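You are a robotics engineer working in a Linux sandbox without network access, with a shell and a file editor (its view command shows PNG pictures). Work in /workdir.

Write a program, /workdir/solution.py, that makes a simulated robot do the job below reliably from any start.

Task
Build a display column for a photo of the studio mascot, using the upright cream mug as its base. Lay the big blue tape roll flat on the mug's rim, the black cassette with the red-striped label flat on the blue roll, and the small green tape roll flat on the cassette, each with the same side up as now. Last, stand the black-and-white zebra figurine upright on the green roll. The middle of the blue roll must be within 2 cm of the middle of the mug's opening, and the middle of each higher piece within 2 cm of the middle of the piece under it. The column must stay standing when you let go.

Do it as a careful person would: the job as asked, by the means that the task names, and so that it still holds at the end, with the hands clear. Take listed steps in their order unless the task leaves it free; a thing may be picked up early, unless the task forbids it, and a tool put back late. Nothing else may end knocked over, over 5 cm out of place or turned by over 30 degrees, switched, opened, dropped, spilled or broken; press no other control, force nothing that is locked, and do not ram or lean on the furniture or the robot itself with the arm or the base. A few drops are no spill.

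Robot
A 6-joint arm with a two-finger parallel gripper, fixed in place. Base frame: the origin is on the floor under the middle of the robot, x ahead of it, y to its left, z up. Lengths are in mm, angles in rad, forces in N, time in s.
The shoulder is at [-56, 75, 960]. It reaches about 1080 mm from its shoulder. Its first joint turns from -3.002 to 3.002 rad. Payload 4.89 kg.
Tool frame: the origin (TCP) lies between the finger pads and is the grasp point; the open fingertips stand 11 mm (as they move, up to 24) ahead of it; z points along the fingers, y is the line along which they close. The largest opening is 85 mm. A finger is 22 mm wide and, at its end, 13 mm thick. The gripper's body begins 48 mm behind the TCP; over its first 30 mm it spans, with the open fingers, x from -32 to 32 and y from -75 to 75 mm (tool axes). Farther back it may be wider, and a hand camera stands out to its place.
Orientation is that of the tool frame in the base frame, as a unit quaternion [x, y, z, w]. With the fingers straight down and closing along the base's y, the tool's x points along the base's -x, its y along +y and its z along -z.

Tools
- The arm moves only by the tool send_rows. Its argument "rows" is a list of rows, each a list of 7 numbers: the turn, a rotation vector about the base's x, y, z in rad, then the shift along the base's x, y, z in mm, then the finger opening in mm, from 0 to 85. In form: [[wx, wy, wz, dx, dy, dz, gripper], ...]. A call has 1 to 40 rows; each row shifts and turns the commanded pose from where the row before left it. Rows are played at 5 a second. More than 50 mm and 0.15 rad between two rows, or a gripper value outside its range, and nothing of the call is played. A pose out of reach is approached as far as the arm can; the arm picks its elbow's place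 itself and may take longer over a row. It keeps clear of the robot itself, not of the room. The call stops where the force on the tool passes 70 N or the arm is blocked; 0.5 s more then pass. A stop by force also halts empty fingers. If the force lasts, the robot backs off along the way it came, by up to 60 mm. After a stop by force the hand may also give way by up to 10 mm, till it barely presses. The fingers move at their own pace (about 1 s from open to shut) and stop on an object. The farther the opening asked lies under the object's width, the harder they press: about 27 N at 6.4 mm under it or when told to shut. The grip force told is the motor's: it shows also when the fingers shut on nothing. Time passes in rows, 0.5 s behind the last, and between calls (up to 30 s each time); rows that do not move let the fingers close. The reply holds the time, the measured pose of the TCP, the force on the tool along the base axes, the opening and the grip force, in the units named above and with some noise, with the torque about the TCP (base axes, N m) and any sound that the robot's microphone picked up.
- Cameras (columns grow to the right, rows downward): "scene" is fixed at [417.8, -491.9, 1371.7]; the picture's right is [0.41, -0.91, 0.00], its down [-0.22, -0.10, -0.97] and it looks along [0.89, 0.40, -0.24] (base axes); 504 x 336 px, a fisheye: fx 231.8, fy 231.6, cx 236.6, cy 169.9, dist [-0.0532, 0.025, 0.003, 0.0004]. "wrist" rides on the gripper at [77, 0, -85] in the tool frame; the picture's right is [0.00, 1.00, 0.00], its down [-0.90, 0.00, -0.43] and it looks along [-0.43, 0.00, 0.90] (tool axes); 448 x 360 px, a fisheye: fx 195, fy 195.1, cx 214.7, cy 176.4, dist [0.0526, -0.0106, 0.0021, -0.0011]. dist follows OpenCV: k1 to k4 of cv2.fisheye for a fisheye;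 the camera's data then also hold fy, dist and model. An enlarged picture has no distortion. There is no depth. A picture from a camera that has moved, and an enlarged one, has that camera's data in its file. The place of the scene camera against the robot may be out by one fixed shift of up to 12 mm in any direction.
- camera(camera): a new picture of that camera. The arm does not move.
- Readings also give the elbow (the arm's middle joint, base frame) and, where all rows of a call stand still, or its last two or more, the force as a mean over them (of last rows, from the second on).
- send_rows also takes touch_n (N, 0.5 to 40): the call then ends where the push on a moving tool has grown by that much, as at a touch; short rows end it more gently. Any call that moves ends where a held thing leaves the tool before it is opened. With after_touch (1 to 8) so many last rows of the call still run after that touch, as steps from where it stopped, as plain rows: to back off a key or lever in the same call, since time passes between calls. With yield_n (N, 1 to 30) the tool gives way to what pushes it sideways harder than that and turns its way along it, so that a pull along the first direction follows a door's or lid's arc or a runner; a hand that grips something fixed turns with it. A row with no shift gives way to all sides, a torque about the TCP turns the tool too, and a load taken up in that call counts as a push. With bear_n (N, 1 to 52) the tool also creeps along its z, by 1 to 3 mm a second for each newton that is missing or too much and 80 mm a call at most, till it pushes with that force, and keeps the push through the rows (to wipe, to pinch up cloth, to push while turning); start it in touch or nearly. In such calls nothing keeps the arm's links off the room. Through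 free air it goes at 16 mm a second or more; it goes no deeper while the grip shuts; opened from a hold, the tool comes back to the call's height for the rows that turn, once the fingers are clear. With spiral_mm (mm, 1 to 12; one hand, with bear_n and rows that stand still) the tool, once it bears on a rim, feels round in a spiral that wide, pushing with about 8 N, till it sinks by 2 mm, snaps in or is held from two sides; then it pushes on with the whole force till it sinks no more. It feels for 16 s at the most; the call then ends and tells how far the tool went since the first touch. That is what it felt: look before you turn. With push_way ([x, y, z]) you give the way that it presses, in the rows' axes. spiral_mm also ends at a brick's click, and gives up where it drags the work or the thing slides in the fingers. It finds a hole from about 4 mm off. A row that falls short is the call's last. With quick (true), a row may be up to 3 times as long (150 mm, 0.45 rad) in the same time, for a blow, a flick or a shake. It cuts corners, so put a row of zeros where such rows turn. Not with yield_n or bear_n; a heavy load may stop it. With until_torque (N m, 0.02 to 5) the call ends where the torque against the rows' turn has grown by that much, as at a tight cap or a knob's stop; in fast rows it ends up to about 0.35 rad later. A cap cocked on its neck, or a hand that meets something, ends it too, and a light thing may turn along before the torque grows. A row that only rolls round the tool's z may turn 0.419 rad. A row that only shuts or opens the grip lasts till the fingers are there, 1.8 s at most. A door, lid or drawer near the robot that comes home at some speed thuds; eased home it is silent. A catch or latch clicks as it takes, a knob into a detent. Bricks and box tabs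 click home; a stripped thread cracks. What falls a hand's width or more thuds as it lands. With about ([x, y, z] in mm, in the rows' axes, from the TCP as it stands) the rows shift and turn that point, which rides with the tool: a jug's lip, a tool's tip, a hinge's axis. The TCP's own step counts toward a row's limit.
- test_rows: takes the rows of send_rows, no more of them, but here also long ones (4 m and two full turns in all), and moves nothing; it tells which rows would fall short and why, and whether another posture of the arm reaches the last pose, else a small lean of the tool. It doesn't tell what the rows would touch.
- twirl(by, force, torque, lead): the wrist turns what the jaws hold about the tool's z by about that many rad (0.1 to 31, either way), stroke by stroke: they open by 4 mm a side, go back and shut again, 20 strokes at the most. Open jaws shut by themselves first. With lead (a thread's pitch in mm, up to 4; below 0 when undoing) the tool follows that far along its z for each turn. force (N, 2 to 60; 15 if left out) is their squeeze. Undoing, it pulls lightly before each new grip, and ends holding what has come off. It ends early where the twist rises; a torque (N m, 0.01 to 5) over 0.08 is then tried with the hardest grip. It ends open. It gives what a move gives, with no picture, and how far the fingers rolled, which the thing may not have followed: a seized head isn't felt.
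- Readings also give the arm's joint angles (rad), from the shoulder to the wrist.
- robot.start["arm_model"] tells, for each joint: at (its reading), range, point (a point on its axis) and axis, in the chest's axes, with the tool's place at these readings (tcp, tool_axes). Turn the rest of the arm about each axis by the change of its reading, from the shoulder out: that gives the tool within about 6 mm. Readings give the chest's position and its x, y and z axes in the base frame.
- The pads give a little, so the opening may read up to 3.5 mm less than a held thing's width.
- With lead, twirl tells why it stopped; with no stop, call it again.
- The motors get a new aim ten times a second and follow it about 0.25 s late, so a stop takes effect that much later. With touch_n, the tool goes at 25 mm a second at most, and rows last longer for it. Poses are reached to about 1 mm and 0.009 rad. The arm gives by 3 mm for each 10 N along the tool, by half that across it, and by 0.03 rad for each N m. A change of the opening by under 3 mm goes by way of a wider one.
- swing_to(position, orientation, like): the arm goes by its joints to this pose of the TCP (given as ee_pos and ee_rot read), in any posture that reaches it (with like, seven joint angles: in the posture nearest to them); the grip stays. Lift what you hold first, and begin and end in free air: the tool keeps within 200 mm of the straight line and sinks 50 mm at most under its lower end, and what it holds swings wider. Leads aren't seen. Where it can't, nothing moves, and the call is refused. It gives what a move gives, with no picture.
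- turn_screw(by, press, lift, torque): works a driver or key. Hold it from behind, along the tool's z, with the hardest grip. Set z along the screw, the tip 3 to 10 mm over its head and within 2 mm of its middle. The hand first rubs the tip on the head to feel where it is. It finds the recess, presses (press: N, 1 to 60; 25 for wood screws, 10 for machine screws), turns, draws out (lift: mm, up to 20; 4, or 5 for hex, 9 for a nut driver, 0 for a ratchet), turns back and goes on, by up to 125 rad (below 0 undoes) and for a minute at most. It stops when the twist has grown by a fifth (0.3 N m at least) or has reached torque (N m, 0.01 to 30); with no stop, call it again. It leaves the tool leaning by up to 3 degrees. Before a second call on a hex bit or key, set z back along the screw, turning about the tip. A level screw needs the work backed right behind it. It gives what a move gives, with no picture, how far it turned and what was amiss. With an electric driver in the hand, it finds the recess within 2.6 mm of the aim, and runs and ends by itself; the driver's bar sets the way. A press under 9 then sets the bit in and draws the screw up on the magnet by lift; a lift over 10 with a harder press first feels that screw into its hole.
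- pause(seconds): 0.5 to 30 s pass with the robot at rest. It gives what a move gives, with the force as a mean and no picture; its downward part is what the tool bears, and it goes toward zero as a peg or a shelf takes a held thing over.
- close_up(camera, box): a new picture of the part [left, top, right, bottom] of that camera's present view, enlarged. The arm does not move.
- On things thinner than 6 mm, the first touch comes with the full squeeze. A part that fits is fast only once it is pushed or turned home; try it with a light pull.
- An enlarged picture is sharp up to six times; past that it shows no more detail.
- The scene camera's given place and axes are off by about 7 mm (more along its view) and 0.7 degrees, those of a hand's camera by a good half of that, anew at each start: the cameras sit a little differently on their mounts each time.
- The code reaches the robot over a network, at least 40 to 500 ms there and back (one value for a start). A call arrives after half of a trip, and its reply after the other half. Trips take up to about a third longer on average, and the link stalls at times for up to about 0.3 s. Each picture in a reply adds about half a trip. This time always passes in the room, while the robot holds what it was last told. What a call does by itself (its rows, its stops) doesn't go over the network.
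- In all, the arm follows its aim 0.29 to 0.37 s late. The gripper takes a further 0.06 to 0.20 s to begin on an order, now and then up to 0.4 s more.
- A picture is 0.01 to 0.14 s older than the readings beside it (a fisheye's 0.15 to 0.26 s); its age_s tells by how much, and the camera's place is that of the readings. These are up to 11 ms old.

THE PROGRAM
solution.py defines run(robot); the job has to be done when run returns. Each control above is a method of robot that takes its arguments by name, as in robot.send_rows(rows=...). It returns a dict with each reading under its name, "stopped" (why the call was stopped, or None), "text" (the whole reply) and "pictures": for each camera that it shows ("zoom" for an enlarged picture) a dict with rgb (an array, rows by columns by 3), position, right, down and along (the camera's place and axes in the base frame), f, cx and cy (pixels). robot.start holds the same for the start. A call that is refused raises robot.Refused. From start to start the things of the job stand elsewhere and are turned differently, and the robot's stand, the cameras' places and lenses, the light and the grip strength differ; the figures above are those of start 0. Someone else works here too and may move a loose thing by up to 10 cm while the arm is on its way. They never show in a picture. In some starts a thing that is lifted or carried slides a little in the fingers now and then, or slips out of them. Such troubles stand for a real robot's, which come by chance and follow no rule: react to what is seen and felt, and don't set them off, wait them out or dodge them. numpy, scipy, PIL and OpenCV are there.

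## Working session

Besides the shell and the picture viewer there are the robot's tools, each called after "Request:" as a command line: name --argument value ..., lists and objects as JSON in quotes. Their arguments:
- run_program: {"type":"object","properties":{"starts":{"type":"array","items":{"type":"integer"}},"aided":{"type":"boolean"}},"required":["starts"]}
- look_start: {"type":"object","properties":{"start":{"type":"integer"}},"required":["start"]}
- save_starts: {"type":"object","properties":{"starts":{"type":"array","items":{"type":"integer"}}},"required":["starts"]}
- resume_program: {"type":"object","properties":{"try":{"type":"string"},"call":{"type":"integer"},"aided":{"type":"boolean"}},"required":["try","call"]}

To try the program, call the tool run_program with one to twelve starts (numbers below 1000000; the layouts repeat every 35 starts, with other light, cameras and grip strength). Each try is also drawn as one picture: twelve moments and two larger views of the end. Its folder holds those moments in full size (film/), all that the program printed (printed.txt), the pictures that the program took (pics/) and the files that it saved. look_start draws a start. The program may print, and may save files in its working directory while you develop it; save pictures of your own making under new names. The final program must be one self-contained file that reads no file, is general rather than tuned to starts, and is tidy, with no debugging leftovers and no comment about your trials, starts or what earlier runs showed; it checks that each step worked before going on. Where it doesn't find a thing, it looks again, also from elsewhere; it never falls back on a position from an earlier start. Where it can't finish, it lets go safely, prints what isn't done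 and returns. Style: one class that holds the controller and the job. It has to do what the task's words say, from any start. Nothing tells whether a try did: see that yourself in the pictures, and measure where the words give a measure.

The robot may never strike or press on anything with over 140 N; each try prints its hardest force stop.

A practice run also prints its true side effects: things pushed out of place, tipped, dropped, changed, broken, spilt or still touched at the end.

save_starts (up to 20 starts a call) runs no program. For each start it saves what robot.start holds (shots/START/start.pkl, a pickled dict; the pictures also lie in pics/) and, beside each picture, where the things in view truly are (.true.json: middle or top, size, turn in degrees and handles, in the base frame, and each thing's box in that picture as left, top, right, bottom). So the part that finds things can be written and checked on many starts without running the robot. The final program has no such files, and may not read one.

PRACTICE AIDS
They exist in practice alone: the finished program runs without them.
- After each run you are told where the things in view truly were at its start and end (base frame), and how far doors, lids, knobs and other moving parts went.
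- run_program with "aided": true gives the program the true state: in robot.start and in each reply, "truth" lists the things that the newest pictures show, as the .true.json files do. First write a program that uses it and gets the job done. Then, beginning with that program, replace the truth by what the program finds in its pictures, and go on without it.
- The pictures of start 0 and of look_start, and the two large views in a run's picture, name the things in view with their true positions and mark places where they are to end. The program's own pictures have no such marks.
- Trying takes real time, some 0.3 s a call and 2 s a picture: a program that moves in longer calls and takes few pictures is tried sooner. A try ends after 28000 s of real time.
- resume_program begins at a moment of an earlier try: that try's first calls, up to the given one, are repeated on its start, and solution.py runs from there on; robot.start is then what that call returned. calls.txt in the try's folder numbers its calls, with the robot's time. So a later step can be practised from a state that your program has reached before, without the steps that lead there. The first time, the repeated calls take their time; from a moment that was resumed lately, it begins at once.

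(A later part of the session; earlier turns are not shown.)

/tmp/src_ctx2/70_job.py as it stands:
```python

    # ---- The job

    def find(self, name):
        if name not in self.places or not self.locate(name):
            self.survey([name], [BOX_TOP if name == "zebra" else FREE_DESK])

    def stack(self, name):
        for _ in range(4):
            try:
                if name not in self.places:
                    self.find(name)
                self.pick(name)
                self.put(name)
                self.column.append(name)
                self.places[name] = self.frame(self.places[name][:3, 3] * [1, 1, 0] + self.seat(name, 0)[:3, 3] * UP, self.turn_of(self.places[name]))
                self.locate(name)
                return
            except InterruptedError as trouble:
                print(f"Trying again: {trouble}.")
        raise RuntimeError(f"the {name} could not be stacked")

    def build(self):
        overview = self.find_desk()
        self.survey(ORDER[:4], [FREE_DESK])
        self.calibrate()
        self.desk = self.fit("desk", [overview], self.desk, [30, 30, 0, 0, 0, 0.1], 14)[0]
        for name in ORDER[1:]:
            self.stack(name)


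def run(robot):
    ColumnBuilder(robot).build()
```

```bash
cd /workdir; wc -l src/*.py; cat src/00_head.py src/20_motion.py
```

```text
  138 src/00_head.py
  219 src/10_geometry.py
  172 src/20_motion.py
   71 src/30_camera.py
   72 src/40_marks.py
  177 src/50_finding.py
  250 src/55_looking.py
  372 src/60_handling.py
  114 src/70_job.py
 1585 total
"""Builds the mascot column: blue roll, cassette, green roll and zebra, stacked on the mug.

The hand camera finds the desk and the things on it. Every move is checked beforehand against a box
model of the furniture, every piece is measured again in the fingers, set down by touch and looked at.
Lengths are in mm and angles in rad. Poses are 4 x 4 matrices in the base frame.
"""
import functools
import itertools

import cv2
import numpy as np
from scipy.ndimage import gaussian_filter1d, median_filter
from scipy.optimize import least_squares
from scipy.sparse.csgraph import dijkstra
from scipy.spatial.transform import Rotation

UP = np.array([0.0, 0.0, 1.0])
DESK_TOP = 800.0
TOLERANCE = {"blue roll": 6, "cassette": 6, "green roll": 6, "zebra": 8.5}  # how far off its seat it may be left
HOVER = {"blue roll": 14, "cassette": 14, "green roll": 14, "zebra": 28}  # how far over its seat it is measured again
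NO_WAY = "no free way"

# The furniture in the desk's own frame (origin under its front left corner, x to the back, y to the left):
# middle x, y, length, width, turn in degrees, foot, top.
FURNITURE = {
    "wall": (825, -1250, 50, 3800, 0, 0, 2500),
    "desk": (350, -800, 700, 1600, 0, 770, 800),
    "piano": (110, -930, 280, 1210, 0, 660, 745),
    "shelf": (480, -725, 380, 1450, 0, 953, 972),
    "left post": (482, -9, 375, 18, 0, 800, 953),
    "middle post": (520, -500, 300, 30, 0, 800, 953),
    "rack": (585, -262, 170, 485, 0, 800, 930),
    "preamps": (502, -1205, 335, 450, 0, 800, 953),
    "recorder": (238, -67, 104, 100, -78, 800, 896),
    "interface": (281, -538, 164, 170, -91, 800, 860),
    "controller": (300, -805, 220, 340, 0, 800, 905),
    "keyboard": (130, -839, 115, 422, 0, 800, 817),
    "trackball": (162, -1135, 245, 100, 0, 800, 858),
    "synth": (215, -1428, 190, 445, 0, 800, 885),
    "synth keys": (62, -1428, 115, 445, 0, 800, 850),
    "left block": (442, -131, 397, 260, -62, 972, 1064),
    "left speaker": (487, -130, 330, 246, -68, 1064, 1304),
    "left top speaker": (453, -121, 382, 220, -64, 1304, 1519),
    "right block": (507, -1336, 397, 260, 62, 972, 1064),
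    "right speaker": (540, -1410, 330, 246, 58, 1064, 1304),
    "right top speaker": (505, -1400, 390, 230, 60, 1304, 1519),
    "screen": (472, -748, 55, 652, 0, 1025, 1470),
    "shelf clutter": (470, -730, 280, 470, 0, 972, 1005),
    "direct box": (327, -1040, 124, 76, -95, 972, 1013),
    "side table": (-675, -1950, 1350, 600, 0, 720, 750),
    "lamp shade": (240, 490, 150, 280, 0, 1170, 1360),
    "lamp pole": (260, 583, 40, 40, 0, 0, 1300),
}

# The robot's own mast and the room in which its head turns, as prisms in the base frame: middle, half sizes, corner radius.
MAST = [((-97, -168, 1100), (0, 0, 400), 33.0), ((-97, -168, 1525), (0, 0, 53), 96.0)]

# The things as prisms in their own frames (origin in the middle of the foot): middle, half sizes, corner radius.
SOLIDS = {
    "mug": [((0, 0, 47.5), (0, 0, 47.5), 39.0), ((0, 0, 52), (0, 0, 36), 77.0)],
    "blue roll": [((0, 0, 12.5), (0, 0, 12.5), 56.0)],
    "cassette": [((0, 0, 4.5), (50, 32, 4.5), 0.0)],
    "green roll": [((0, 0, 9.5), (0, 0, 9.5), 31.0)],
    "zebra": [((0, 0, 22), (2, 0, 22), 23.0), ((12, 0, 65), (24, 2, 22), 12.0)],
}
HEIGHT = {"mug": 95, "blue roll": 25, "cassette": 9, "green roll": 19, "zebra": 87}
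ORDER = list(HEIGHT)
ROLLS = ("blue roll", "green roll")
TURN_STEP = {"cassette": 0.13, "zebra": 0.17}  # for the search of things that are not round

# A fit is believed if more than this share of the marks in view, and more than this number, lie on their edges.
GOOD_FIT = {"mug": (0.55, 19), "blue roll": (0.55, 20), "cassette": (0.67, 38), "green roll": (0.55, 15),
            "zebra": (0.65, 35)}

# A piece turned over in its place, about its x axis and about its y axis.
UPTURNED = {name: np.array([[[side, 0, 0, 0], [0, -side, 0, 0], [0, 0, -1, height], [0, 0, 0, 1]] for side in (1, -1)])
            for name, height in HEIGHT.items()}

# The zebra stands on the origin and faces along x. Its neck's sections (z, middle x, radius), its head's
# (x, middle z, radius), and their stripes: the width, then points as degrees round and mm along.
NECK = [(0, 0.5, 23.2), (13.6, 0.8, 21.9), (27.3, -1.4, 17.9), (41, -3, 15.1), (52.7, -3.9, 12.4), (62.4, -3.9, 7.8)]
HEAD = [(2, 56, 13.2), (9.7, 54.6, 14.9), (17.5, 52.8, 14.6), (25.4, 48.3, 12.2), (33.2, 42.6, 9.6)]
ZEBRA_BALLS = np.array([(x, 0, z, r) for z, x, r in NECK] + [(x, 0, z, r) for x, z, r in HEAD] + [(38, 0, 40, 12)])
NECK_STRIPES = [
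    (3.4, [(0, 19.5), (15, 21), (27, 26.3), (33, 32.2), (38, 39)]),
    (2.2, [(0, 9.2), (20, 10.7), (38, 16.6), (52, 24.4), (60, 34), (65, 47)]),
    (2.9, [(25, 2.8), (50, 9.7), (70, 17.5), (84, 28.3), (96, 42), (104, 55.5)]),
    (2.4, [(56, 2.8), (80, 13.1), (101, 25.3), (118, 37), (133, 49.7), (150, 54.6)]),
    (3.2, [(80, 2.8), (100, 11.7), (120, 21), (142, 29.7), (162, 34.6)]),
    (2.4, [(100, 2.4), (120, 9.7), (140, 16.1), (165, 21)]),
    (3.2, [(130, 2.8), (145, 6.3), (160, 8.7), (180, 9.2)]),
]
HEAD_STRIPES = [
    (2.2, [(0, 8.8), (60, 8.8), (95, 7.8), (130, 7.8)]),
    (2.2, [(0, 15.3), (160, 15.3)]),
    (2.0, [(0, 22), (70, 22.1), (140, 23.4), (180, 24.9)]),
    (1.8, [(0, 26.8), (70, 27.8), (120, 31.2)]),
]

# In the desk's frame: the lamp's bulb, and where things may lie (x range, y range, height).
LAMP = (235, 425, 1244)
FREE_DESK = ((10, 480), (-640, -10), DESK_TOP)
BOX_TOP = ((280, 376), (-1110, -970), 1013)
SHELF_TOP = ((300, 480), (-1220, -930), 972)

# Weights on the logs of red, green and blue. Each gives about 1 across an edge out of such a colour.
BRIGHT, BLUE, GREEN, RED, PALE = np.array([[0.4, 0.4, 0.4], [-0.6, 0, 0.6], [-0.8, 1.6, -0.8], [1.4, -1.4, 0], [-2, 0, 2]])

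# How far a fit may move a pose: shifts and turns along its own axes, or along the tool's for a held piece.
ON_TABLE = np.array([15, 15, 0, 0, 0, 0.2])
LOOSE = np.array([6, 6, 6, 0.1, 0.1, 0.1])
IN_HAND = np.array([3, 1.5, 3, 0.03, 0.1, 0.03])
SMALL_SLIDE, LARGE_SLIDE = (4, 0.5, 4, 0.02, 0.1, 0.02), (11, 1.5, 11, 0.14, 0.35, 0.14)
MOUNT_SPREAD = np.array([3, 3, 4, 0.006, 0.006, 0.006])

# The arm: upper arm, forearm, the wrist's offset beside the arm's plane, wrist link, wrist to TCP.
UPPER_ARM, FOREARM, WRIST_SIDE, WRIST_LINK, HAND_LENGTH = 425.0, 392.0, 134.0, 100.0, 242.1
REACH = 1118  # from the shoulder to the farthest thing that the fingertips can still grip


class ColumnBuilder:
    def __init__(self, robot):
        self.robot = robot
        self.reading = robot.start
        model = robot.start["arm_model"]
        self.base = np.add(model["point"][0], robot.start["chest position"])
        self.limits = np.delete(model["range"], 2, axis=0)
        self.mount = np.linalg.inv(self.tool()) @ self.camera_pose(robot.start["pictures"]["wrist"])
        self.mount_error = np.zeros(6)
        self.grip = 85.0
        self.desk = None
        self.places = {}
        self.column = ["mug"]
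        self.held = None
        self.width = 0.0
        self.fallen = set()
        self.marks = self.make_marks()
        self.random = np.random.default_rng(0)

    # ---- Moving

    def send(self, poses, settle=2, **options):
        """Leads the tool from where it is through poses, a row each. Returns why it was stopped, if it was."""
        poses = [self.tool(), *poses]
        rows = [[*Rotation.from_matrix(b[:3, :3] @ a[:3, :3].T).as_rotvec().tolist(),
                 *(b - a)[:3, 3].tolist(), self.grip] for a, b in zip(poses, poses[1:])]
        rows += [[0, 0, 0, 0, 0, 0, self.grip]] * settle
        for first in range(0, len(rows), 40):
            self.reading = self.robot.send_rows(rows=rows[first:first + 40], **options)
            if self.held and self.reading["opening"] < 0.4 * self.width:
                name = self.held[0]
                self.held, self.places[name] = None, self.landing(name, self.tool() @ self.held[1])
                self.fallen.add(name)
                raise InterruptedError(f"the {name} slipped out of the fingers")
            if self.reading["stopped"]:
                return self.reading["stopped"]
            if "out of reach" in self.reading["text"] and np.linalg.norm((poses[-1] - self.tool())[:3, 3]) > 4:
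                return NO_WAY
        return None

    @staticmethod
    def line(start, end, step):
        """Poses along the straight way from start (left out) to end."""
        turn = Rotation.from_matrix(end[:3, :3] @ start[:3, :3].T).as_rotvec()
        count = int(max(np.linalg.norm((end - start)[:3, 3]) / step, np.linalg.norm(turn) * 300 / step)) + 1
        shares = np.linspace(0, 1, count + 1)[1:]
        poses = start + shares[:, None, None] * (end - start)
        poses[:, :3, :3] = Rotation.from_rotvec(shares[:, None] * turn).as_matrix() @ start[:3, :3]
        return poses

    def slide(self, pose, step=15, exact=False, **options):
        """A straight move; if exact, what is missed is made up for."""
        stopped = self.send(self.line(self.tool(), pose, step), **options)
        for _ in range(3 if exact else 0):
            if stopped or np.linalg.norm((pose - self.tool())[:3, 3]) < 0.7:
                break
            stopped = self.send(self.line(self.tool(), pose, step), **options)
        return stopped

    def set_grip(self, opening):
        self.grip = float(opening)
        self.send([], settle=3)

    def joint_line(self, start, end, step):
        """Joint angles from start (left out) to end, about step mm apart at the tool."""
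        poses = self.forward(np.linspace(start, end, 33))[0]
        shift = np.linalg.norm(np.diff(poses[:, :3, 3], axis=0), axis=1)
        turn = Rotation.from_matrix(poses[1:, :3, :3] @ np.swapaxes(poses[:-1, :3, :3], 1, 2)).magnitude()
        count = int(32 * max(shift.max(), 270 * turn.max()) / step) + 1
        return np.linspace(start, end, count + 1)[1:]

    def route(self, start, goal, margin=28):
        """Joint-space waypoints from start to goal that keep the margin, or what the two ends allow near them."""
        nodes = np.array([start, goal])
        ends, end_room = self.forward(nodes)[0][:, :3, 3], np.maximum(self.clearance(nodes) - 2, 0)

        def roomy(joints):
            places = self.forward(joints)[0][:, :3, 3]
            needed = (end_room + 0.1 * np.linalg.norm(places[:, None] - ends, axis=-1)).min(1)
            off_base = np.linalg.norm((places - self.base)[:, :2], axis=1) > 290
            return off_base & (self.clearance(joints) >= np.minimum(margin, needed))

        @functools.cache
        def free(a, b):
            return roomy(self.joint_line(nodes[a], nodes[b], 12)).all()

        if free(0, 1):
            return [goal]
        count = 1200
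        shares = self.random.uniform(-0.5, 1.5, (count, 1)).clip(0, 1).repeat(6, 1)
        shares[::3, 0] = self.random.uniform(0, 1, count // 3)
        offsets = self.random.uniform(30, 330, (count, 1)) * self.random.uniform([-1, -0.6, -0.1], [0.1, 0.6, 1], (count, 3))
        poses = self.shifted(self.forward(start + shares * (goal - start))[0], offsets @ self.desk[:3, :3].T)
        vias, reached = self.inverse(poses, np.sign(goal[4]))
        nodes = np.concatenate([nodes, vias[reached][roomy(vias[reached])]])
        costs = np.sum(((nodes[:, None] - nodes) * [6, 5, 3, 2, 2, 1]) ** 2, -1) + 0.1
        for _ in range(40):
            towards_goal = dijkstra(costs, indices=1, return_predecessors=True)[1]
            path = [0]
            while path[-1] != 1:
                path.append(towards_goal[path[-1]])
            blocked = [step for step in itertools.pairwise(path) if not free(*step)]
            if not blocked:
                short = [0]
                while short[-1] != 1:
                    short.append(next(node for node in reversed(path) if free(short[-1], node)))
                return list(nodes[short[1:]])
            for a, b in blocked:
                costs[a, b] = costs[b, a] = 1e9
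        return None

    def lookout(self, heading):
        """A tool pose high up, near the robot and clear of its mast, from which the camera sees along a heading."""
        bearing = np.clip(heading, -0.75, 0.6)
        return self.hand_pose(self.base + [390 * np.cos(bearing), 390 * np.sin(bearing), 340], heading, 0.3)

    def travel(self, pose, posture=1):
        """Goes through free air to a pose. Returns why it did not get there, if it did not."""
        if np.sign(self.joints()[4]) != posture:
            stopped = self.flip_wrist(posture)
            if stopped:
                return stopped
        goal, reached = self.inverse(pose, posture)
        return self.drive(goal) if reached else NO_WAY

    def lift_clear(self):
        """Lifts the hand out of a tight spot, slanting away from whatever stands close."""
        headings, slants = self.grid(np.arange(12) * np.pi / 6, (0, 0.45, 0.9, 1.2)).T
        back = -self.hand_pose(0 * UP, headings, slants)[:, None, :3, 2]
        ways = self.frame(np.cumsum([3, 4, 5, 7, 8, 9, 10, 10])[:, None] * back) @ self.tool()
        joints, reached = self.inverse(ways, np.sign(self.joints()[4]))
        room = self.clearance(joints.reshape(-1, 6), enough=20).reshape(reached.shape)
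        self.send(ways[np.argmax(np.where(reached, room, -20).mean(1) - slants)])

    def drive(self, goal):
        """Goes through free air to joint angles of the same posture. Returns why it did not, if it did not."""
        for _ in range(2):
            if self.clearance(self.joints()[None])[0] < 1:
                self.lift_clear()
        waypoints = self.route(self.joints(), goal)
        if waypoints is None:
            return NO_WAY
        way = np.concatenate([self.joint_line(a, b, 36) for a, b in itertools.pairwise([self.joints(), *waypoints])])
        return self.send(self.forward(way)[0], settle=3)

    def flip_wrist(self, posture):
        """Takes the wrist into its other posture, high above the desk. Returns why it did not, if it did not."""
        ways = []
        for heading in (0, -0.3, 0.3, -0.6):
            plain = self.inverse(self.lookout(heading))[0]
            ways.append(self.joint_line(*[np.array([*plain[:3], -0.6, -plain[4], 0]), plain][::posture], 36))
        way = max(ways, key=lambda way: self.clearance(way, enough=100).min())
        if self.clearance(way).min() < 30:
            return NO_WAY
        before, after = way[way[:, 4] * posture < -0.3], way[way[:, 4] * posture > 0.3]
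        return (self.drive(before[0]) or self.send(self.forward(before[1:])[0]) or self.swing(after[0])
                or self.send(self.forward(after[1:])[0]))

    def swing(self, joints):
        pose = self.forward(joints)[0]
        self.reading = self.robot.swing_to(position=pose[:3, 3].tolist(), like=np.insert(joints, 2, 0).tolist(),
                                           orientation=Rotation.from_matrix(pose[:3, :3]).as_quat().tolist())
        return self.reading["stopped"]

    def rank(self, ways, costs, opening=None, touched=(), least=4, posture=1):
        """Sorts ways (rows of tool poses) by their cost, the room along them and the arm's travel to them.
        Returns the numbers and the costs of those that can be reached with the least room.
        A held piece is taken to stay in the hand for the first two poses of a way."""
        joints, reached = self.inverse(ways, posture)
        numbers = np.flatnonzero(reached.all(1))
        room = np.full(len(ways), 35.0)
        for k in reversed(range(ways.shape[1])):
            if len(numbers):
                here = self.clearance(joints[numbers, k], opening, touched, 35, laden=k < 2)
                room[numbers] = np.minimum(room[numbers], here)
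                numbers = numbers[room[numbers] >= least]
        first = joints[numbers, 0]
        costs = (costs[numbers] + 20 / room[numbers] + 0.12 * np.linalg.norm(first - self.joints(), axis=1)
                 + 0.15 * np.maximum(np.abs(first[:, 5]) - 1.6, 0) + np.maximum(0.6 - first[:, 2], 0))
        return numbers[costs.argsort()], np.sort(costs)

    def go_to_any(self, poses, posture=1):
        """Goes to the first of the poses to which there is a way, and returns its number."""
        for number, pose in enumerate(poses[:8]):
            stopped = self.travel(pose, posture)
            if not stopped:
                return number
            if stopped != NO_WAY:
                raise InterruptedError(f"the arm was stopped on its way: {stopped}")
        return None
```

```bash
cd /workdir; cat src/60_handling.py
```

```text
    # ---- Picking up and putting down

    def grasps(self, name):
        """Groups of ways to hold a piece: the width between the pads, tool poses in the piece's frame, their costs.
        The zebra is best held by a flat hand with a finger under its chin, which stops it if it slides."""
        def pinch(width, point, heading, tilt, depth):
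            poses = self.hand_pose(point, heading, tilt)
            return self.shifted(poses, (depth - self.tip_length(width))[:, None] * poses[:, :3, 2])

        if name == "zebra":
            heading, tilt, depth = self.grid((0, np.pi), np.arange(0, 0.7, 0.15), [11]).T
            yield 34, pinch(34, [0, 0, 50], heading, tilt, depth), 4.5 + tilt + heading / 3
            heading, tilt, depth = self.grid(np.radians(np.arange(-125, 126, 5)), (1.13, 1.25), (12, 9, 6, 4)).T
            neck = np.outer(1.5 + depth * np.cos(tilt) + 11 * np.sin(tilt), UP)
            under_nose = np.maximum(np.abs(heading) - 1.2, 0) * (1 + 2 * np.cos(tilt))
            yield 44, pinch(44, neck, heading, tilt, depth), np.abs(np.abs(heading) - 1.2) + under_nose + 20 / depth
            return
        all_round = np.arange(36) * np.pi / 18
        width, lowest, choices = {
            "blue roll": (19, 4, (all_round, (0, 0.12, 0.55, 0.68), [0], (-47.3, 47.3))),
            "cassette": (64, 1.8, ((0, np.pi), np.arange(-0.3, 0.91, 0.1), (-24, -12, 0, 12, 24), [0])),
            "green roll": (62, 1.8, (all_round, np.arange(0, 0.91, 0.1), [0], [0])),
        }[name]
        heading, tilt, ahead, aside = self.grid(*choices).T
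        tips = np.stack([ahead + 10 * np.sin(tilt), aside, lowest + 11 * np.abs(np.sin(tilt))], -1)
        tips = self.apply(self.frame(0 * UP, heading), tips[:, None])[:, 0]
        poses = pinch(width, tips, heading, tilt, 0 * tilt)
        if self.is_upturned(name, self.places[name]):
            yield width, UPTURNED[name][0] @ poses, np.abs(tilt - 0.7) + 2.5 * ((tilt < 0.59) | (ahead > ahead.min()))
        else:
            yield width, poses, (4 if name == "blue roll" else 1.2) * np.abs(tilt) + np.abs(ahead) / 15

    def backed(self, poses, *lengths):
        """For each tool pose, those that lie the lengths back along the fingers."""
        return poses[..., None, :, :] @ self.frame(-np.outer(lengths, UP))

    def withdrawn(self, poses, *lengths):
        """Like backed, but a flat hand draws back almost level, so that it does not lift what overhangs the fingers."""
        back = -poses[..., None, :3, 2].copy()
        back[..., 2] *= np.where(back[..., 2] < 0.55, 0.25, 1)
        return self.shifted(self.backed(poses, *np.zeros(len(lengths))), np.reshape(lengths, (-1, 1)) * back)

    def sunk(self, name, poses, height):
        """Where tool poses go as the fingers open over a surface at a height. At the zebra a flat hand sinks nearly
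        to it, so that the fingers pass under the nose even if the zebra has slid in them."""
        lowest = self.apply(poses, np.concatenate(self.hand_parts(58)[:2]))[..., 2].min(-1)
        sink = (name == "zebra") * (poses[..., 2, 2] > -0.55) * (lowest - height - 3).clip(0, 15)
        return self.shifted(poses, -sink[..., None] * UP)

    def above(self, name, poses):
        """Where a piece waits before it is lowered: higher up, and a little farther from the shelf."""
        return self.shifted(poses, self.desk[:3, :3] @ [-12, 0, HOVER[name]])

    def beneath(self, height):
        """The furniture and the things that reach no higher than a height."""
        tops = {name: box[-1] for name, box in FURNITURE.items()}
        tops.update({name: self.span(name, pose)[1] for name, pose in self.places.items()})
        return [name for name, top in tops.items() if top < height + 3]

    def plan_grasp(self, name):
        """The grasps that are open as things stand, best first: cost, grasp, width and the opening to come with."""
        place, plans = self.places[name], []
        under = [] if self.is_askew(place) else self.beneath(self.span(name, place)[0])
        for (width, grasps, costs), spare in itertools.product(self.grasps(name), (24, 12)):
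            ways = np.concatenate([self.backed(place @ grasps, 65), self.withdrawn(place @ grasps, 46, 23, 0)], 1)
            ways = np.concatenate([ways, self.shifted(ways[:, ::3], 12 * UP)], 1)
            costs = costs + self.glare(place[:3, 3], (ways[:, 0] @ self.mount)[:, :3, 3]) + 30 / spare
            opening = min(width + spare, 85)
            numbers, costs = self.rank(ways, costs, opening, (name, *under))
            plans += [(cost, grasps[number], width, opening) for number, cost in zip(numbers, costs)]
        plans.sort(key=lambda plan: plan[0])
        if plans and not self.is_upturned(name, place):
            plans = sorted(self.with_putting(name, plans[:200]), key=lambda plan: plan[0])
        return plans

    def with_putting(self, name, plans):
        """Adds to the plans' costs how tight it will be to set the piece on the column with their grasps."""
        seats = self.seat(name, np.arange(12) * np.pi / 6)
        tools = (seats @ np.array([plan[1] for plan in plans])[:, None]).reshape(-1, 4, 4)
        numbers, costs = self.rank_puts(name, tools, plans[0][2], seats[0, 2, 3])
        tightness = np.full(len(plans), 6.0)
        np.minimum.at(tightness, numbers // len(seats), costs - costs.min(initial=6))
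        return [(cost + more, *rest) for (cost, *rest), more in zip(plans, tightness)]

    def clearings(self, name):
        """Shifts that take a piece along the desk to where there is room to grip it, best first."""
        rim = self.apply(self.places[name], self.outline(name, levels=(0,)))
        middle, others = rim.mean(0), self.obstacles((name, "desk"))
        spots = self.apply(self.desk, self.grid(np.arange(70, 280, 20), np.arange(-600, -60, 20), [middle[2]]))
        paths = np.concatenate([rim + share * (spots - middle)[:, None] for share in np.linspace(0, 1, 20)], 1)
        free = self.gap(paths, 0, others, 9) > self.gap(rim[None], 0, others, 5)[0] - 1
        room = self.gap(spots[:, None] + np.outer((0, 80, 160), UP), 0, others, self.radius(name) + 60)
        costs = 0.12 * np.linalg.norm(spots - middle, axis=1) - room
        return (spots - middle)[free][costs[free].argsort()]

    def hooks(self, name):
        """Tool poses at which the shut fingertips hook into a roll or bear on the cassette's face, and their costs."""
        place, parts = self.places[name], self.hand_parts(0)
        if name == "cassette":
            spots, depth, tilts = self.grid((-32, 0, 32), (-12, 12), [4.4]), 0, np.arange(0, 61, 5)
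        else:
            spots, depth, tilts = np.array([[0, 0, HEIGHT[name] / 2]]), 5, np.arange(4, 69, 4)
        spots = self.apply(place, spots) + (HEIGHT[name] / 2 / max(abs(place[2, 2]), 0.5) - depth) * UP
        heading, tilt, spin = self.grid(np.arange(24) * np.pi / 12, np.radians(tilts), np.arange(16) * np.pi / 8).T
        hooks = self.hand_pose(0 * UP, heading, tilt) @ self.frame(0 * UP, spin)
        tips = self.apply(hooks, [[0, 0, self.tip_length(0) - 4]])[:, 0]
        tips[:, 2] = self.apply(hooks, np.concatenate(parts[:4]))[..., 2].min(1)
        hooks = self.shifted(hooks, self.random.choice(spots, len(hooks)) - tips)
        beside = self.gap(self.apply(hooks, np.concatenate(parts[4:10])[::3]), 0, self.prisms(SOLIDS[name], place), 5)
        costs = 0.5 * tilt + 0.2 * (5 - beside) + self.random.uniform(0, 0.2, len(hooks))
        return hooks[beside > -1], costs[beside > -1]

    def plan_pull(self, name):
        """Ways to draw a piece out, best first, and the wrist's posture for them."""
        hooks, costs = self.hooks(name)
        back = -hooks[:, :3, 2]
        back[back[:, 2] < 0.9] *= [1.2, 1.2, 0.15]
        entries = np.stack([self.shifted(hooks, far * back + 8 * UP) for far in (60, 30, 3)] + [hooks], 1)

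        @functools.cache
        def enterable(least, posture):
            return self.rank(entries, costs, 0, (name, "desk"), least, posture)[0][:400]

        for shift, (least, posture) in itertools.product(self.clearings(name)[:32:4], ((10, 1), (4, -1), (4, 1))):
            numbers = enterable(least, posture)
            steps = [self.shifted(hooks[numbers], step) for step in (shift / 3, shift * 2 / 3, shift, shift + 15 * UP)]
            ways = np.concatenate([entries[numbers], np.stack(steps, 1)], 1)
            best = self.rank(ways, costs[numbers], 0, (name, "desk"), least, posture)[0]
            if len(best):
                return ways[best], posture
        return entries[:0], 1

    def pull_out(self, name):
        """Draws a piece out of a place where it cannot be gripped well. Returns whether there was a way to."""
        before = self.places[name]
        ways, posture = self.plan_pull(name)
        self.set_grip(0)
        number = self.go_to_any(ways[:, 0], posture)
        if number is None:
            return False
        if not self.observe(name) or self.apart(name, before, self.places[name]) > 8:
            raise InterruptedError(f"the {name} was not where it had been seen")
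        entry, *inward, hook, _, _, end, _ = self.shifted(ways[number], (self.places[name] - before)[:3, 3])
        if any(self.slide(pose, step=4, touch_n=4) for pose in inward):
            self.send([*self.line(self.tool(), inward[0], 4), *self.line(inward[0], entry, 4)])
            raise InterruptedError(f"the hand met something on its way to the {name}")
        if name == "cassette":
            self.slide(self.shifted(hook, -4 * UP), step=0.6, touch_n=2.5)
            self.slide(self.shifted(self.tool(), (end - hook)[:3, 3]), step=4, bear_n=4, push_way=[0, 0, -1])
        else:
            self.slide(hook, step=1.5, touch_n=2.5)
            self.slide(self.shifted(self.tool(), (end - hook)[:3, 3]), step=4, touch_n=8)
        self.places[name] = self.landing(name, self.shifted(self.places[name], (self.tool() - hook)[:3, 3] * [1, 1, 0]))
        self.slide(self.shifted(self.tool(), 12 * UP), step=4, touch_n=8)
        return True

    def approach(self, name):
        """Brings the open fingers up to a piece. Returns the grasp and the width for which they stand ready."""
        for attempt in range(5):
            self.mind_mug()
            before, plans = self.places[name], self.plan_grasp(name)
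            awkward = not plans or attempt == 0 and (self.is_askew(before) or name != "cassette" and plans[0][0] > 4)
            low = name != "zebra" and abs(before[2, 2]) > 0.6 and self.span(name, before)[0] < DESK_TOP + 8
            if awkward and low and self.pull_out(name):
                self.find(name)
                continue
            number = self.go_to_any([self.backed(before @ plan[1], 65)[0] for plan in plans[:8]])
            if number is None:
                distance = np.linalg.norm(before[:3, 3] - self.base)
                if distance > REACH:
                    raise RuntimeError(f"the {name} is out of the arm's reach, {distance:.0f} mm from the shoulder")
                raise InterruptedError(f"there is no room to get at the {name}")
            _, grasp, width, opening = plans[number]
            self.set_grip(opening)
            if not self.observe(name):
                self.find(name)
            elif self.apart(name, before, self.places[name]) < 7:
                return grasp, width
        raise InterruptedError(f"the {name} could not be measured from close by")

    def pick(self, name):
        """Grips a piece and lifts it clear."""
        grasp, width = self.approach(name)
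        self.mind_mug()
        before, entry = self.places[name], self.tool()
        near, ready = self.withdrawn(before @ grasp, 46, 4)
        stopped = self.slide(near, step=8) or self.slide(ready, step=4, touch_n=5)
        if stopped or not self.observe(name) or self.apart(name, before, self.places[name]) > 7 or not self.take(
                name, grasp, width):
            self.send([*self.line(self.tool(), near, 6), *self.line(near, entry, 6)])
            raise InterruptedError(f"the {name} was not between the fingers")

    def take(self, name, grasp, width):
        """Shuts the fingers on a piece that is between them and lifts it. Returns whether they have met it."""
        opening = self.grip
        self.slide(self.places[name] @ grasp, step=3, exact=True)
        self.set_grip(width + 7)
        self.set_grip(0)
        self.width = self.reading["opening"]
        if abs(self.width - width) > 7:
            self.set_grip(opening)
            return False
        self.held = name, np.linalg.inv(self.tool()) @ self.places.pop(name)
        self.lift_clear()
        self.check_hold()
        return True

    def holds_upturned(self):
        """Whether the hand has come at the held piece from its underside."""
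        return self.held[0] != "zebra" and self.held[1][2, 2] > 0

    def check_hold(self):
        """Measures how the piece sits in the fingers now. Returns whether it is known."""
        name, offset = self.held
        if name == "cassette" and self.holds_upturned():
            return True  # its plain side mirrors the desk, and shows no edges to measure
        pose = self.tool() @ offset
        picture = self.look_closely(self.apply(pose, self.outline(name, 12)))
        fit = self.fit(name, [picture], pose, IN_HAND, 3)
        for doubtful, spread in ((0.76 if name == "zebra" else 0.88, SMALL_SLIDE), (0.72, LARGE_SLIDE)):
            if fit[1] < doubtful:
                slides = self.nudge(self.random.normal(0, spread, (int(4000 * spread[0]), 6)))
                slides = slides[slides[:, :3, 3] @ self.tool()[2, :3] < 0.6 * spread[0]]
                other = self.search(name, picture, self.tool() @ slides @ offset, 2, IN_HAND, tries=6)
                if self.merit(other) > 1.17 * self.merit(fit):
                    fit = self.fit(name, [picture], other[0], IN_HAND, 3)
        pose, share, count = fit
        if share < 0.62 or count < 18:
            return False
        self.held = name, np.linalg.inv(self.tool()) @ pose
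        return True

    def rank_puts(self, name, tools, width, height):
        """Ranks tool poses at which to set a piece down at a height: come from above, let go, draw back."""
        leaving = self.withdrawn(self.sunk(name, tools, height), 5, 30, 60)
        ways = np.concatenate([self.above(name, tools)[:, None], tools[:, None], leaving], 1)
        return self.rank(ways, np.zeros(len(ways)), min(width + 14, 85), (name, *self.beneath(height)))

    def plan_put(self, seats):
        """The numbers of the seats on which the held piece can be set down, best first."""
        name, offset = self.held
        return self.rank_puts(name, seats @ np.linalg.inv(offset), self.width, self.span(name, seats[0])[0])[0]

    def carry_beside(self, seats):
        """Carries the held piece low over the desk to near the best of the seats, but well inside the desk's edges,
        so that it would not fall far if it slipped."""
        name, offset = self.held
        for pose in self.above(name, seats[self.plan_put(seats)[:1]]) @ np.linalg.inv(offset):
            far, heading, rise = *self.grid(np.arange(100, 320, 20), np.arange(24) * np.pi / 12).T, (pose - self.tool())[2, 3]
            high = self.frame(far[:, None] * self.frame(0 * UP, heading)[:, :3, 0]) @ pose
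            ways = np.stack([self.shifted(high, -rise * UP), self.shifted(high, 12 * UP)], 1)
            x, y, _ = self.apply(np.linalg.inv(self.desk), (high @ offset)[:, :3, 3]).T
            outside = np.max([130 - x, y + 130, FREE_DESK[1][0] + 50 - y, 0 * x], 0)
            costs = outside / 30 + far / 120 + np.linalg.norm((ways[:, 0] - self.tool())[:, :3, 3], axis=1) / 200
            self.go_to_any(ways[self.rank(ways, costs, least=20)[0], 0] if rise > 30 else [])

    def hover(self, seats):
        """Takes the held piece to just above the best of the seats. Returns that seat, if there is room at any."""
        seats = seats[self.plan_put(seats)]
        poses = self.above(self.held[0], seats) @ np.linalg.inv(self.held[1])
        rise = (poses[:1] - self.tool())[:, 2, 3] + 12
        raised = self.frame(np.outer(rise[rise > 30], UP)) @ self.tool()
        self.go_to_any(raised[self.rank(raised[:, None], 0 * rise, least=20)[0]])
        number = self.go_to_any(poses)
        return None if number is None else seats[number]

    def lower(self, seat, leeway):
        """Sets the held piece on a seat by touch and opens the fingers. If it does not rest there within leeway mm,
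        lifts it again. Returns whether it has let go."""
        name = self.held[0]
        if not len(self.plan_put(seat[None])):
            return False
        pose = seat @ np.linalg.inv(self.held[1])
        self.slide(self.above(name, pose), step=8)
        touched = (self.slide(self.shifted(pose, 4 * UP), step=4, exact=True, touch_n=3)
                   or self.slide(self.shifted(self.tool(), -(7.5 + leeway) * UP), step=0.6, touch_n=2.5, settle=0))
        self.check_hold()
        rest = self.tool() @ self.held[1]
        miss, lean = (rest - seat)[:3, 3], rest[:2, :3] @ seat[2, :3]
        misses = np.hypot(*miss[:2]), 0.7 * abs(miss[2]), 44 * np.hypot(*lean)
        if not touched or max(misses) > leeway:
            self.slide(self.shifted(self.tool(), HOVER[name] * UP), step=5)
            return False
        self.held, self.places[name] = None, seat
        self.set_grip(min(self.reading["opening"] + 5, 85))
        self.slide(self.sunk(name, self.tool(), self.span(name, seat)[0]), step=3)
        self.set_grip(min(self.width + 14, 85))
        return True

    def draw_back(self):
        self.send(self.line(self.tool(), self.withdrawn(self.tool(), 60)[0], 6))

    def seat(self, name, turn):
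        """Where a piece belongs on the column, at a turn. The zebra's head is ahead of its foot."""
        under = ORDER[ORDER.index(name) - 1]
        top = self.places[under][:3, 3] + HEIGHT[under] * UP
        return self.frame(top, turn) @ self.frame([-5 * (name == "zebra"), 0, 0])

    def put(self):
        """Sets the held piece on top of the column."""
        name, turns = self.held[0], np.arange(36) * np.pi / 18
        self.carry_beside(self.seat(name, turns))
        for attempt in range(4):
            if attempt and not self.check_column():
                raise InterruptedError("the column has lost a piece")
            seat = self.hover(self.seat(name, turns)) if self.check_hold() else None
            if seat is None:
                break
            stayed = self.column_stayed() or attempt % 2
            if stayed and self.check_hold() and self.lower(seat, 0.65 * TOLERANCE[name]):
                return self.draw_back()
        self.set_aside()
        raise InterruptedError(f"held like that, the {name} could not be set on the {self.column[-1]}")

    def free_seats(self, name, room):
        """Level poses on the desk, with so much room around the piece, at up to thirty spots near the hand."""
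        radius = self.radius(name)
        spots = self.apply(self.desk, self.grid(np.arange(radius + 14, 230, 20), np.arange(-600, -64, 20), [DESK_TOP]))
        spots = spots[self.gap((spots + 20 * UP)[:, None], 0, self.obstacles(["desk"]), 200) > radius + room]
        far = np.linalg.norm(spots - self.tool()[:3, 3], axis=1) + self.random.uniform(0, 200, len(spots))
        return self.frame(spots[far.argsort()[:30], None], np.arange(12) * np.pi / 6).reshape(-1, 4, 4)

    def set_aside(self):
        """Sets the held piece on a free part of the desk: flat if it can, and else just as it hangs."""
        name = self.held[0]
        for room, leeway in ((55, 10), (35, 10), (15, 10), (15, 45), (5, 45)):
            hanging = self.tool() @ self.held[1]
            if leeway > 10:
                lie = self.shifted(hanging, -hanging[:3, 3] * [1, 1, 0] - self.span(name, hanging)[0] * UP)
            else:
                lie = UPTURNED[name][0] if self.is_upturned(name, hanging) else np.eye(4)
            seats = self.free_seats(name, room) @ lie
            seat = self.hover(seats) if len(seats) else None
            if seat is not None:
                self.check_hold()
                if self.lower(seat, leeway):
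                    return self.draw_back()
        raise RuntimeError(f"the {name} could not be set down on the desk")

    def turn_over(self):
        """Stands an upturned piece on its edge and takes it again from its top side. The fingers swing over it,
        but from the blue roll, whose wall they pinch, they draw back and come anew."""
        name, offset = self.held
        if name in ROLLS:
            offset = offset @ self.frame(0 * UP, np.arctan2(-offset[1, 0], offset[1, 1]))
            self.held = name, offset
        below = np.linalg.inv(offset)
        over = np.diag([1, 1, -1, 1]) @ self.shifted(below, -HEIGHT[name] * UP) @ np.diag([-1, 1, 1, 1])
        swing = np.array([below, *self.line(below, over, 110)])
        end, half = np.sign(below[0, 2]), self.outline(name)[:, 0].max()
        possible = abs(below[0, 2]) > 0.25 and (name == "blue roll" or half + end * below[0, 3] < 38)
        for room in (60, 30, 5) if possible else ():
            seats = self.free_seats(name, room) @ self.nudge(np.array([0, 0, half, 0, end * np.pi / 2, 0]))
            seats = seats[self.plan_put(seats)] if len(seats) else seats
            ways = seats[:, None] @ swing
            ways = np.concatenate([self.above(name, ways[:, :1]), ways, self.backed(ways[:, -1], 65)], 1)
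            rolling_off = np.abs(seats[:, :3, 1] @ self.desk[:3, 0]) * (name in ROLLS)
            numbers = self.rank(ways, rolling_off, min(self.width + 14, 85), (name, "desk"), 8)[0]
            number = self.go_to_any(ways[numbers, 0])
            if number is None or not self.check_hold() or not self.lower(seats[numbers[number]], 6):
                continue
            if name == "blue roll":
                self.draw_back()
                return self.pick(name)
            self.send(self.line(self.tool(), self.places[name] @ over, 12))
            if self.observe(name) and self.take(name, over, self.width):
                return None
            self.draw_back()
            raise InterruptedError(f"the {name} did not stay on its edge")
        self.set_aside()
        raise InterruptedError(f"held like that, the {name} could not be turned over")
```

```bash
cd /workdir; cat src/70_job.py
```

```text
    # ---- The job

    def off_seat(self, name):
        """How far a piece is from where and how it belongs on the column."""
        place = self.places[name]
        return self.apart(name, place, self.seat(name, self.turn_of(place)))

    def is_on_column(self, name):
        return np.linalg.norm((self.places[name] - self.seat(name, 0))[:3, 3]) < 70

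    def column_stayed(self):
        """Whether the column is seen, from where the hand is, to stand where it was last measured."""
        for name in reversed(self.column):
            before = self.places[name]
            picture = self.look_closely(self.apply(before, self.outline(name, 14)))
            place, share, count = self.fit(name, [picture], before, ON_TABLE)
            if share > 0.6 and count > 9:
                ray = (before - self.eye(picture))[:3, 3]
                return np.linalg.norm(np.cross((place - before)[:3, 3], ray)) < 5 * np.linalg.norm(ray)
        return False

    def mind_mug(self):
        """Breaks off if the bare mug is seen, from where the hand is, to stand somewhere else than before."""
        if len(self.column) == 1 and not self.is_on_column(ORDER[1]):
            seen = self.look_about("mug")
            if seen is not None and self.apart("mug", self.places["mug"], seen) > 22:
                self.lift_clear()
                raise InterruptedError("the mug has been moved")

    def check_column(self):
        """Goes and measures the column, from its top down to the first piece that has not moved, and strikes off
        the pieces that are out of place. Returns whether all that was stacked is still there."""
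        stacked = self.column[1:]
        for name in reversed(stacked):
            before = self.places[name]
            if not self.locate(name):
                del self.places[name]
                self.fallen.add(name)
            elif self.apart(name, before, self.places[name]) < 3:
                break
            elif name == stacked[0]:
                self.places["mug"] = self.shifted(self.places["mug"], (self.places[name] - before)[:3, 3] * [1, 1, 0])
        self.column[1:] = itertools.takewhile(lambda name: name in self.places and self.off_seat(name) < 14, stacked)
        if len(self.column) == 1:
            self.find("mug")
        return self.column[1:] == stacked

    def take_stock(self):
        """Measures the piece that is due, which may have fallen anywhere, and the column unless that lies on it."""
        if not self.held and self.column != ORDER:
            name = ORDER[len(self.column)]
            self.find(name)
            if self.is_on_column(name):
                return
        self.check_column()

    def stack(self, name):
        """Gets the next piece onto the column, from wherever it is."""
        if self.held and self.held[0] != name:
            self.set_aside()
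        if not self.held:
            self.find(name)
            if self.off_seat(name) > TOLERANCE[name]:
                self.pick(name)
        if self.held:
            if self.holds_upturned():
                self.turn_over()
            self.put()
            self.find(name)
        if self.off_seat(name) > TOLERANCE[name]:
            raise InterruptedError(f"the {name} is {self.off_seat(name):.0f} mm off its seat")
        self.column.append(name)

    def build(self):
        overview = self.find_desk()
        self.find_things()
        self.calibrate()
        self.desk = self.fit("desk", [overview], self.desk, [30, 30, 0, 0, 0, 0.1], 14)[0]
        self.stack_all()

    def stack_all(self):
        """Stacks piece after piece. After any trouble it looks at the column and goes on from what it sees."""
        for _ in range(14):
            try:
                self.take_stock()
                for name in ORDER[len(self.column):]:
                    self.stack(name)
                if self.check_column():
                    return
            except InterruptedError as trouble:
                print(f"Trying again: {trouble}.")
        raise RuntimeError("too many things went wrong")

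    def stand_clear(self):
        """Puts down what the hand may still hold and draws it back."""
        if self.held:
            self.set_aside()
        if self.desk is not None:
            heading = self.turn_of(self.desk)
            self.go_to_any([self.lookout(heading + aside) for aside in (0, 0.4, -0.4)])

    def work(self):
        for step in (self.build, self.stand_clear):
            try:
                step()
            except (RuntimeError, InterruptedError, self.robot.Refused) as trouble:
                print(f"Stopped: {trouble}.")
        missing = ORDER[len(self.column):]
        print(f"Not done: {', '.join(missing)} not on the column." if missing else "The column stands.")


def run(robot):
    ColumnBuilder(robot).work()
```

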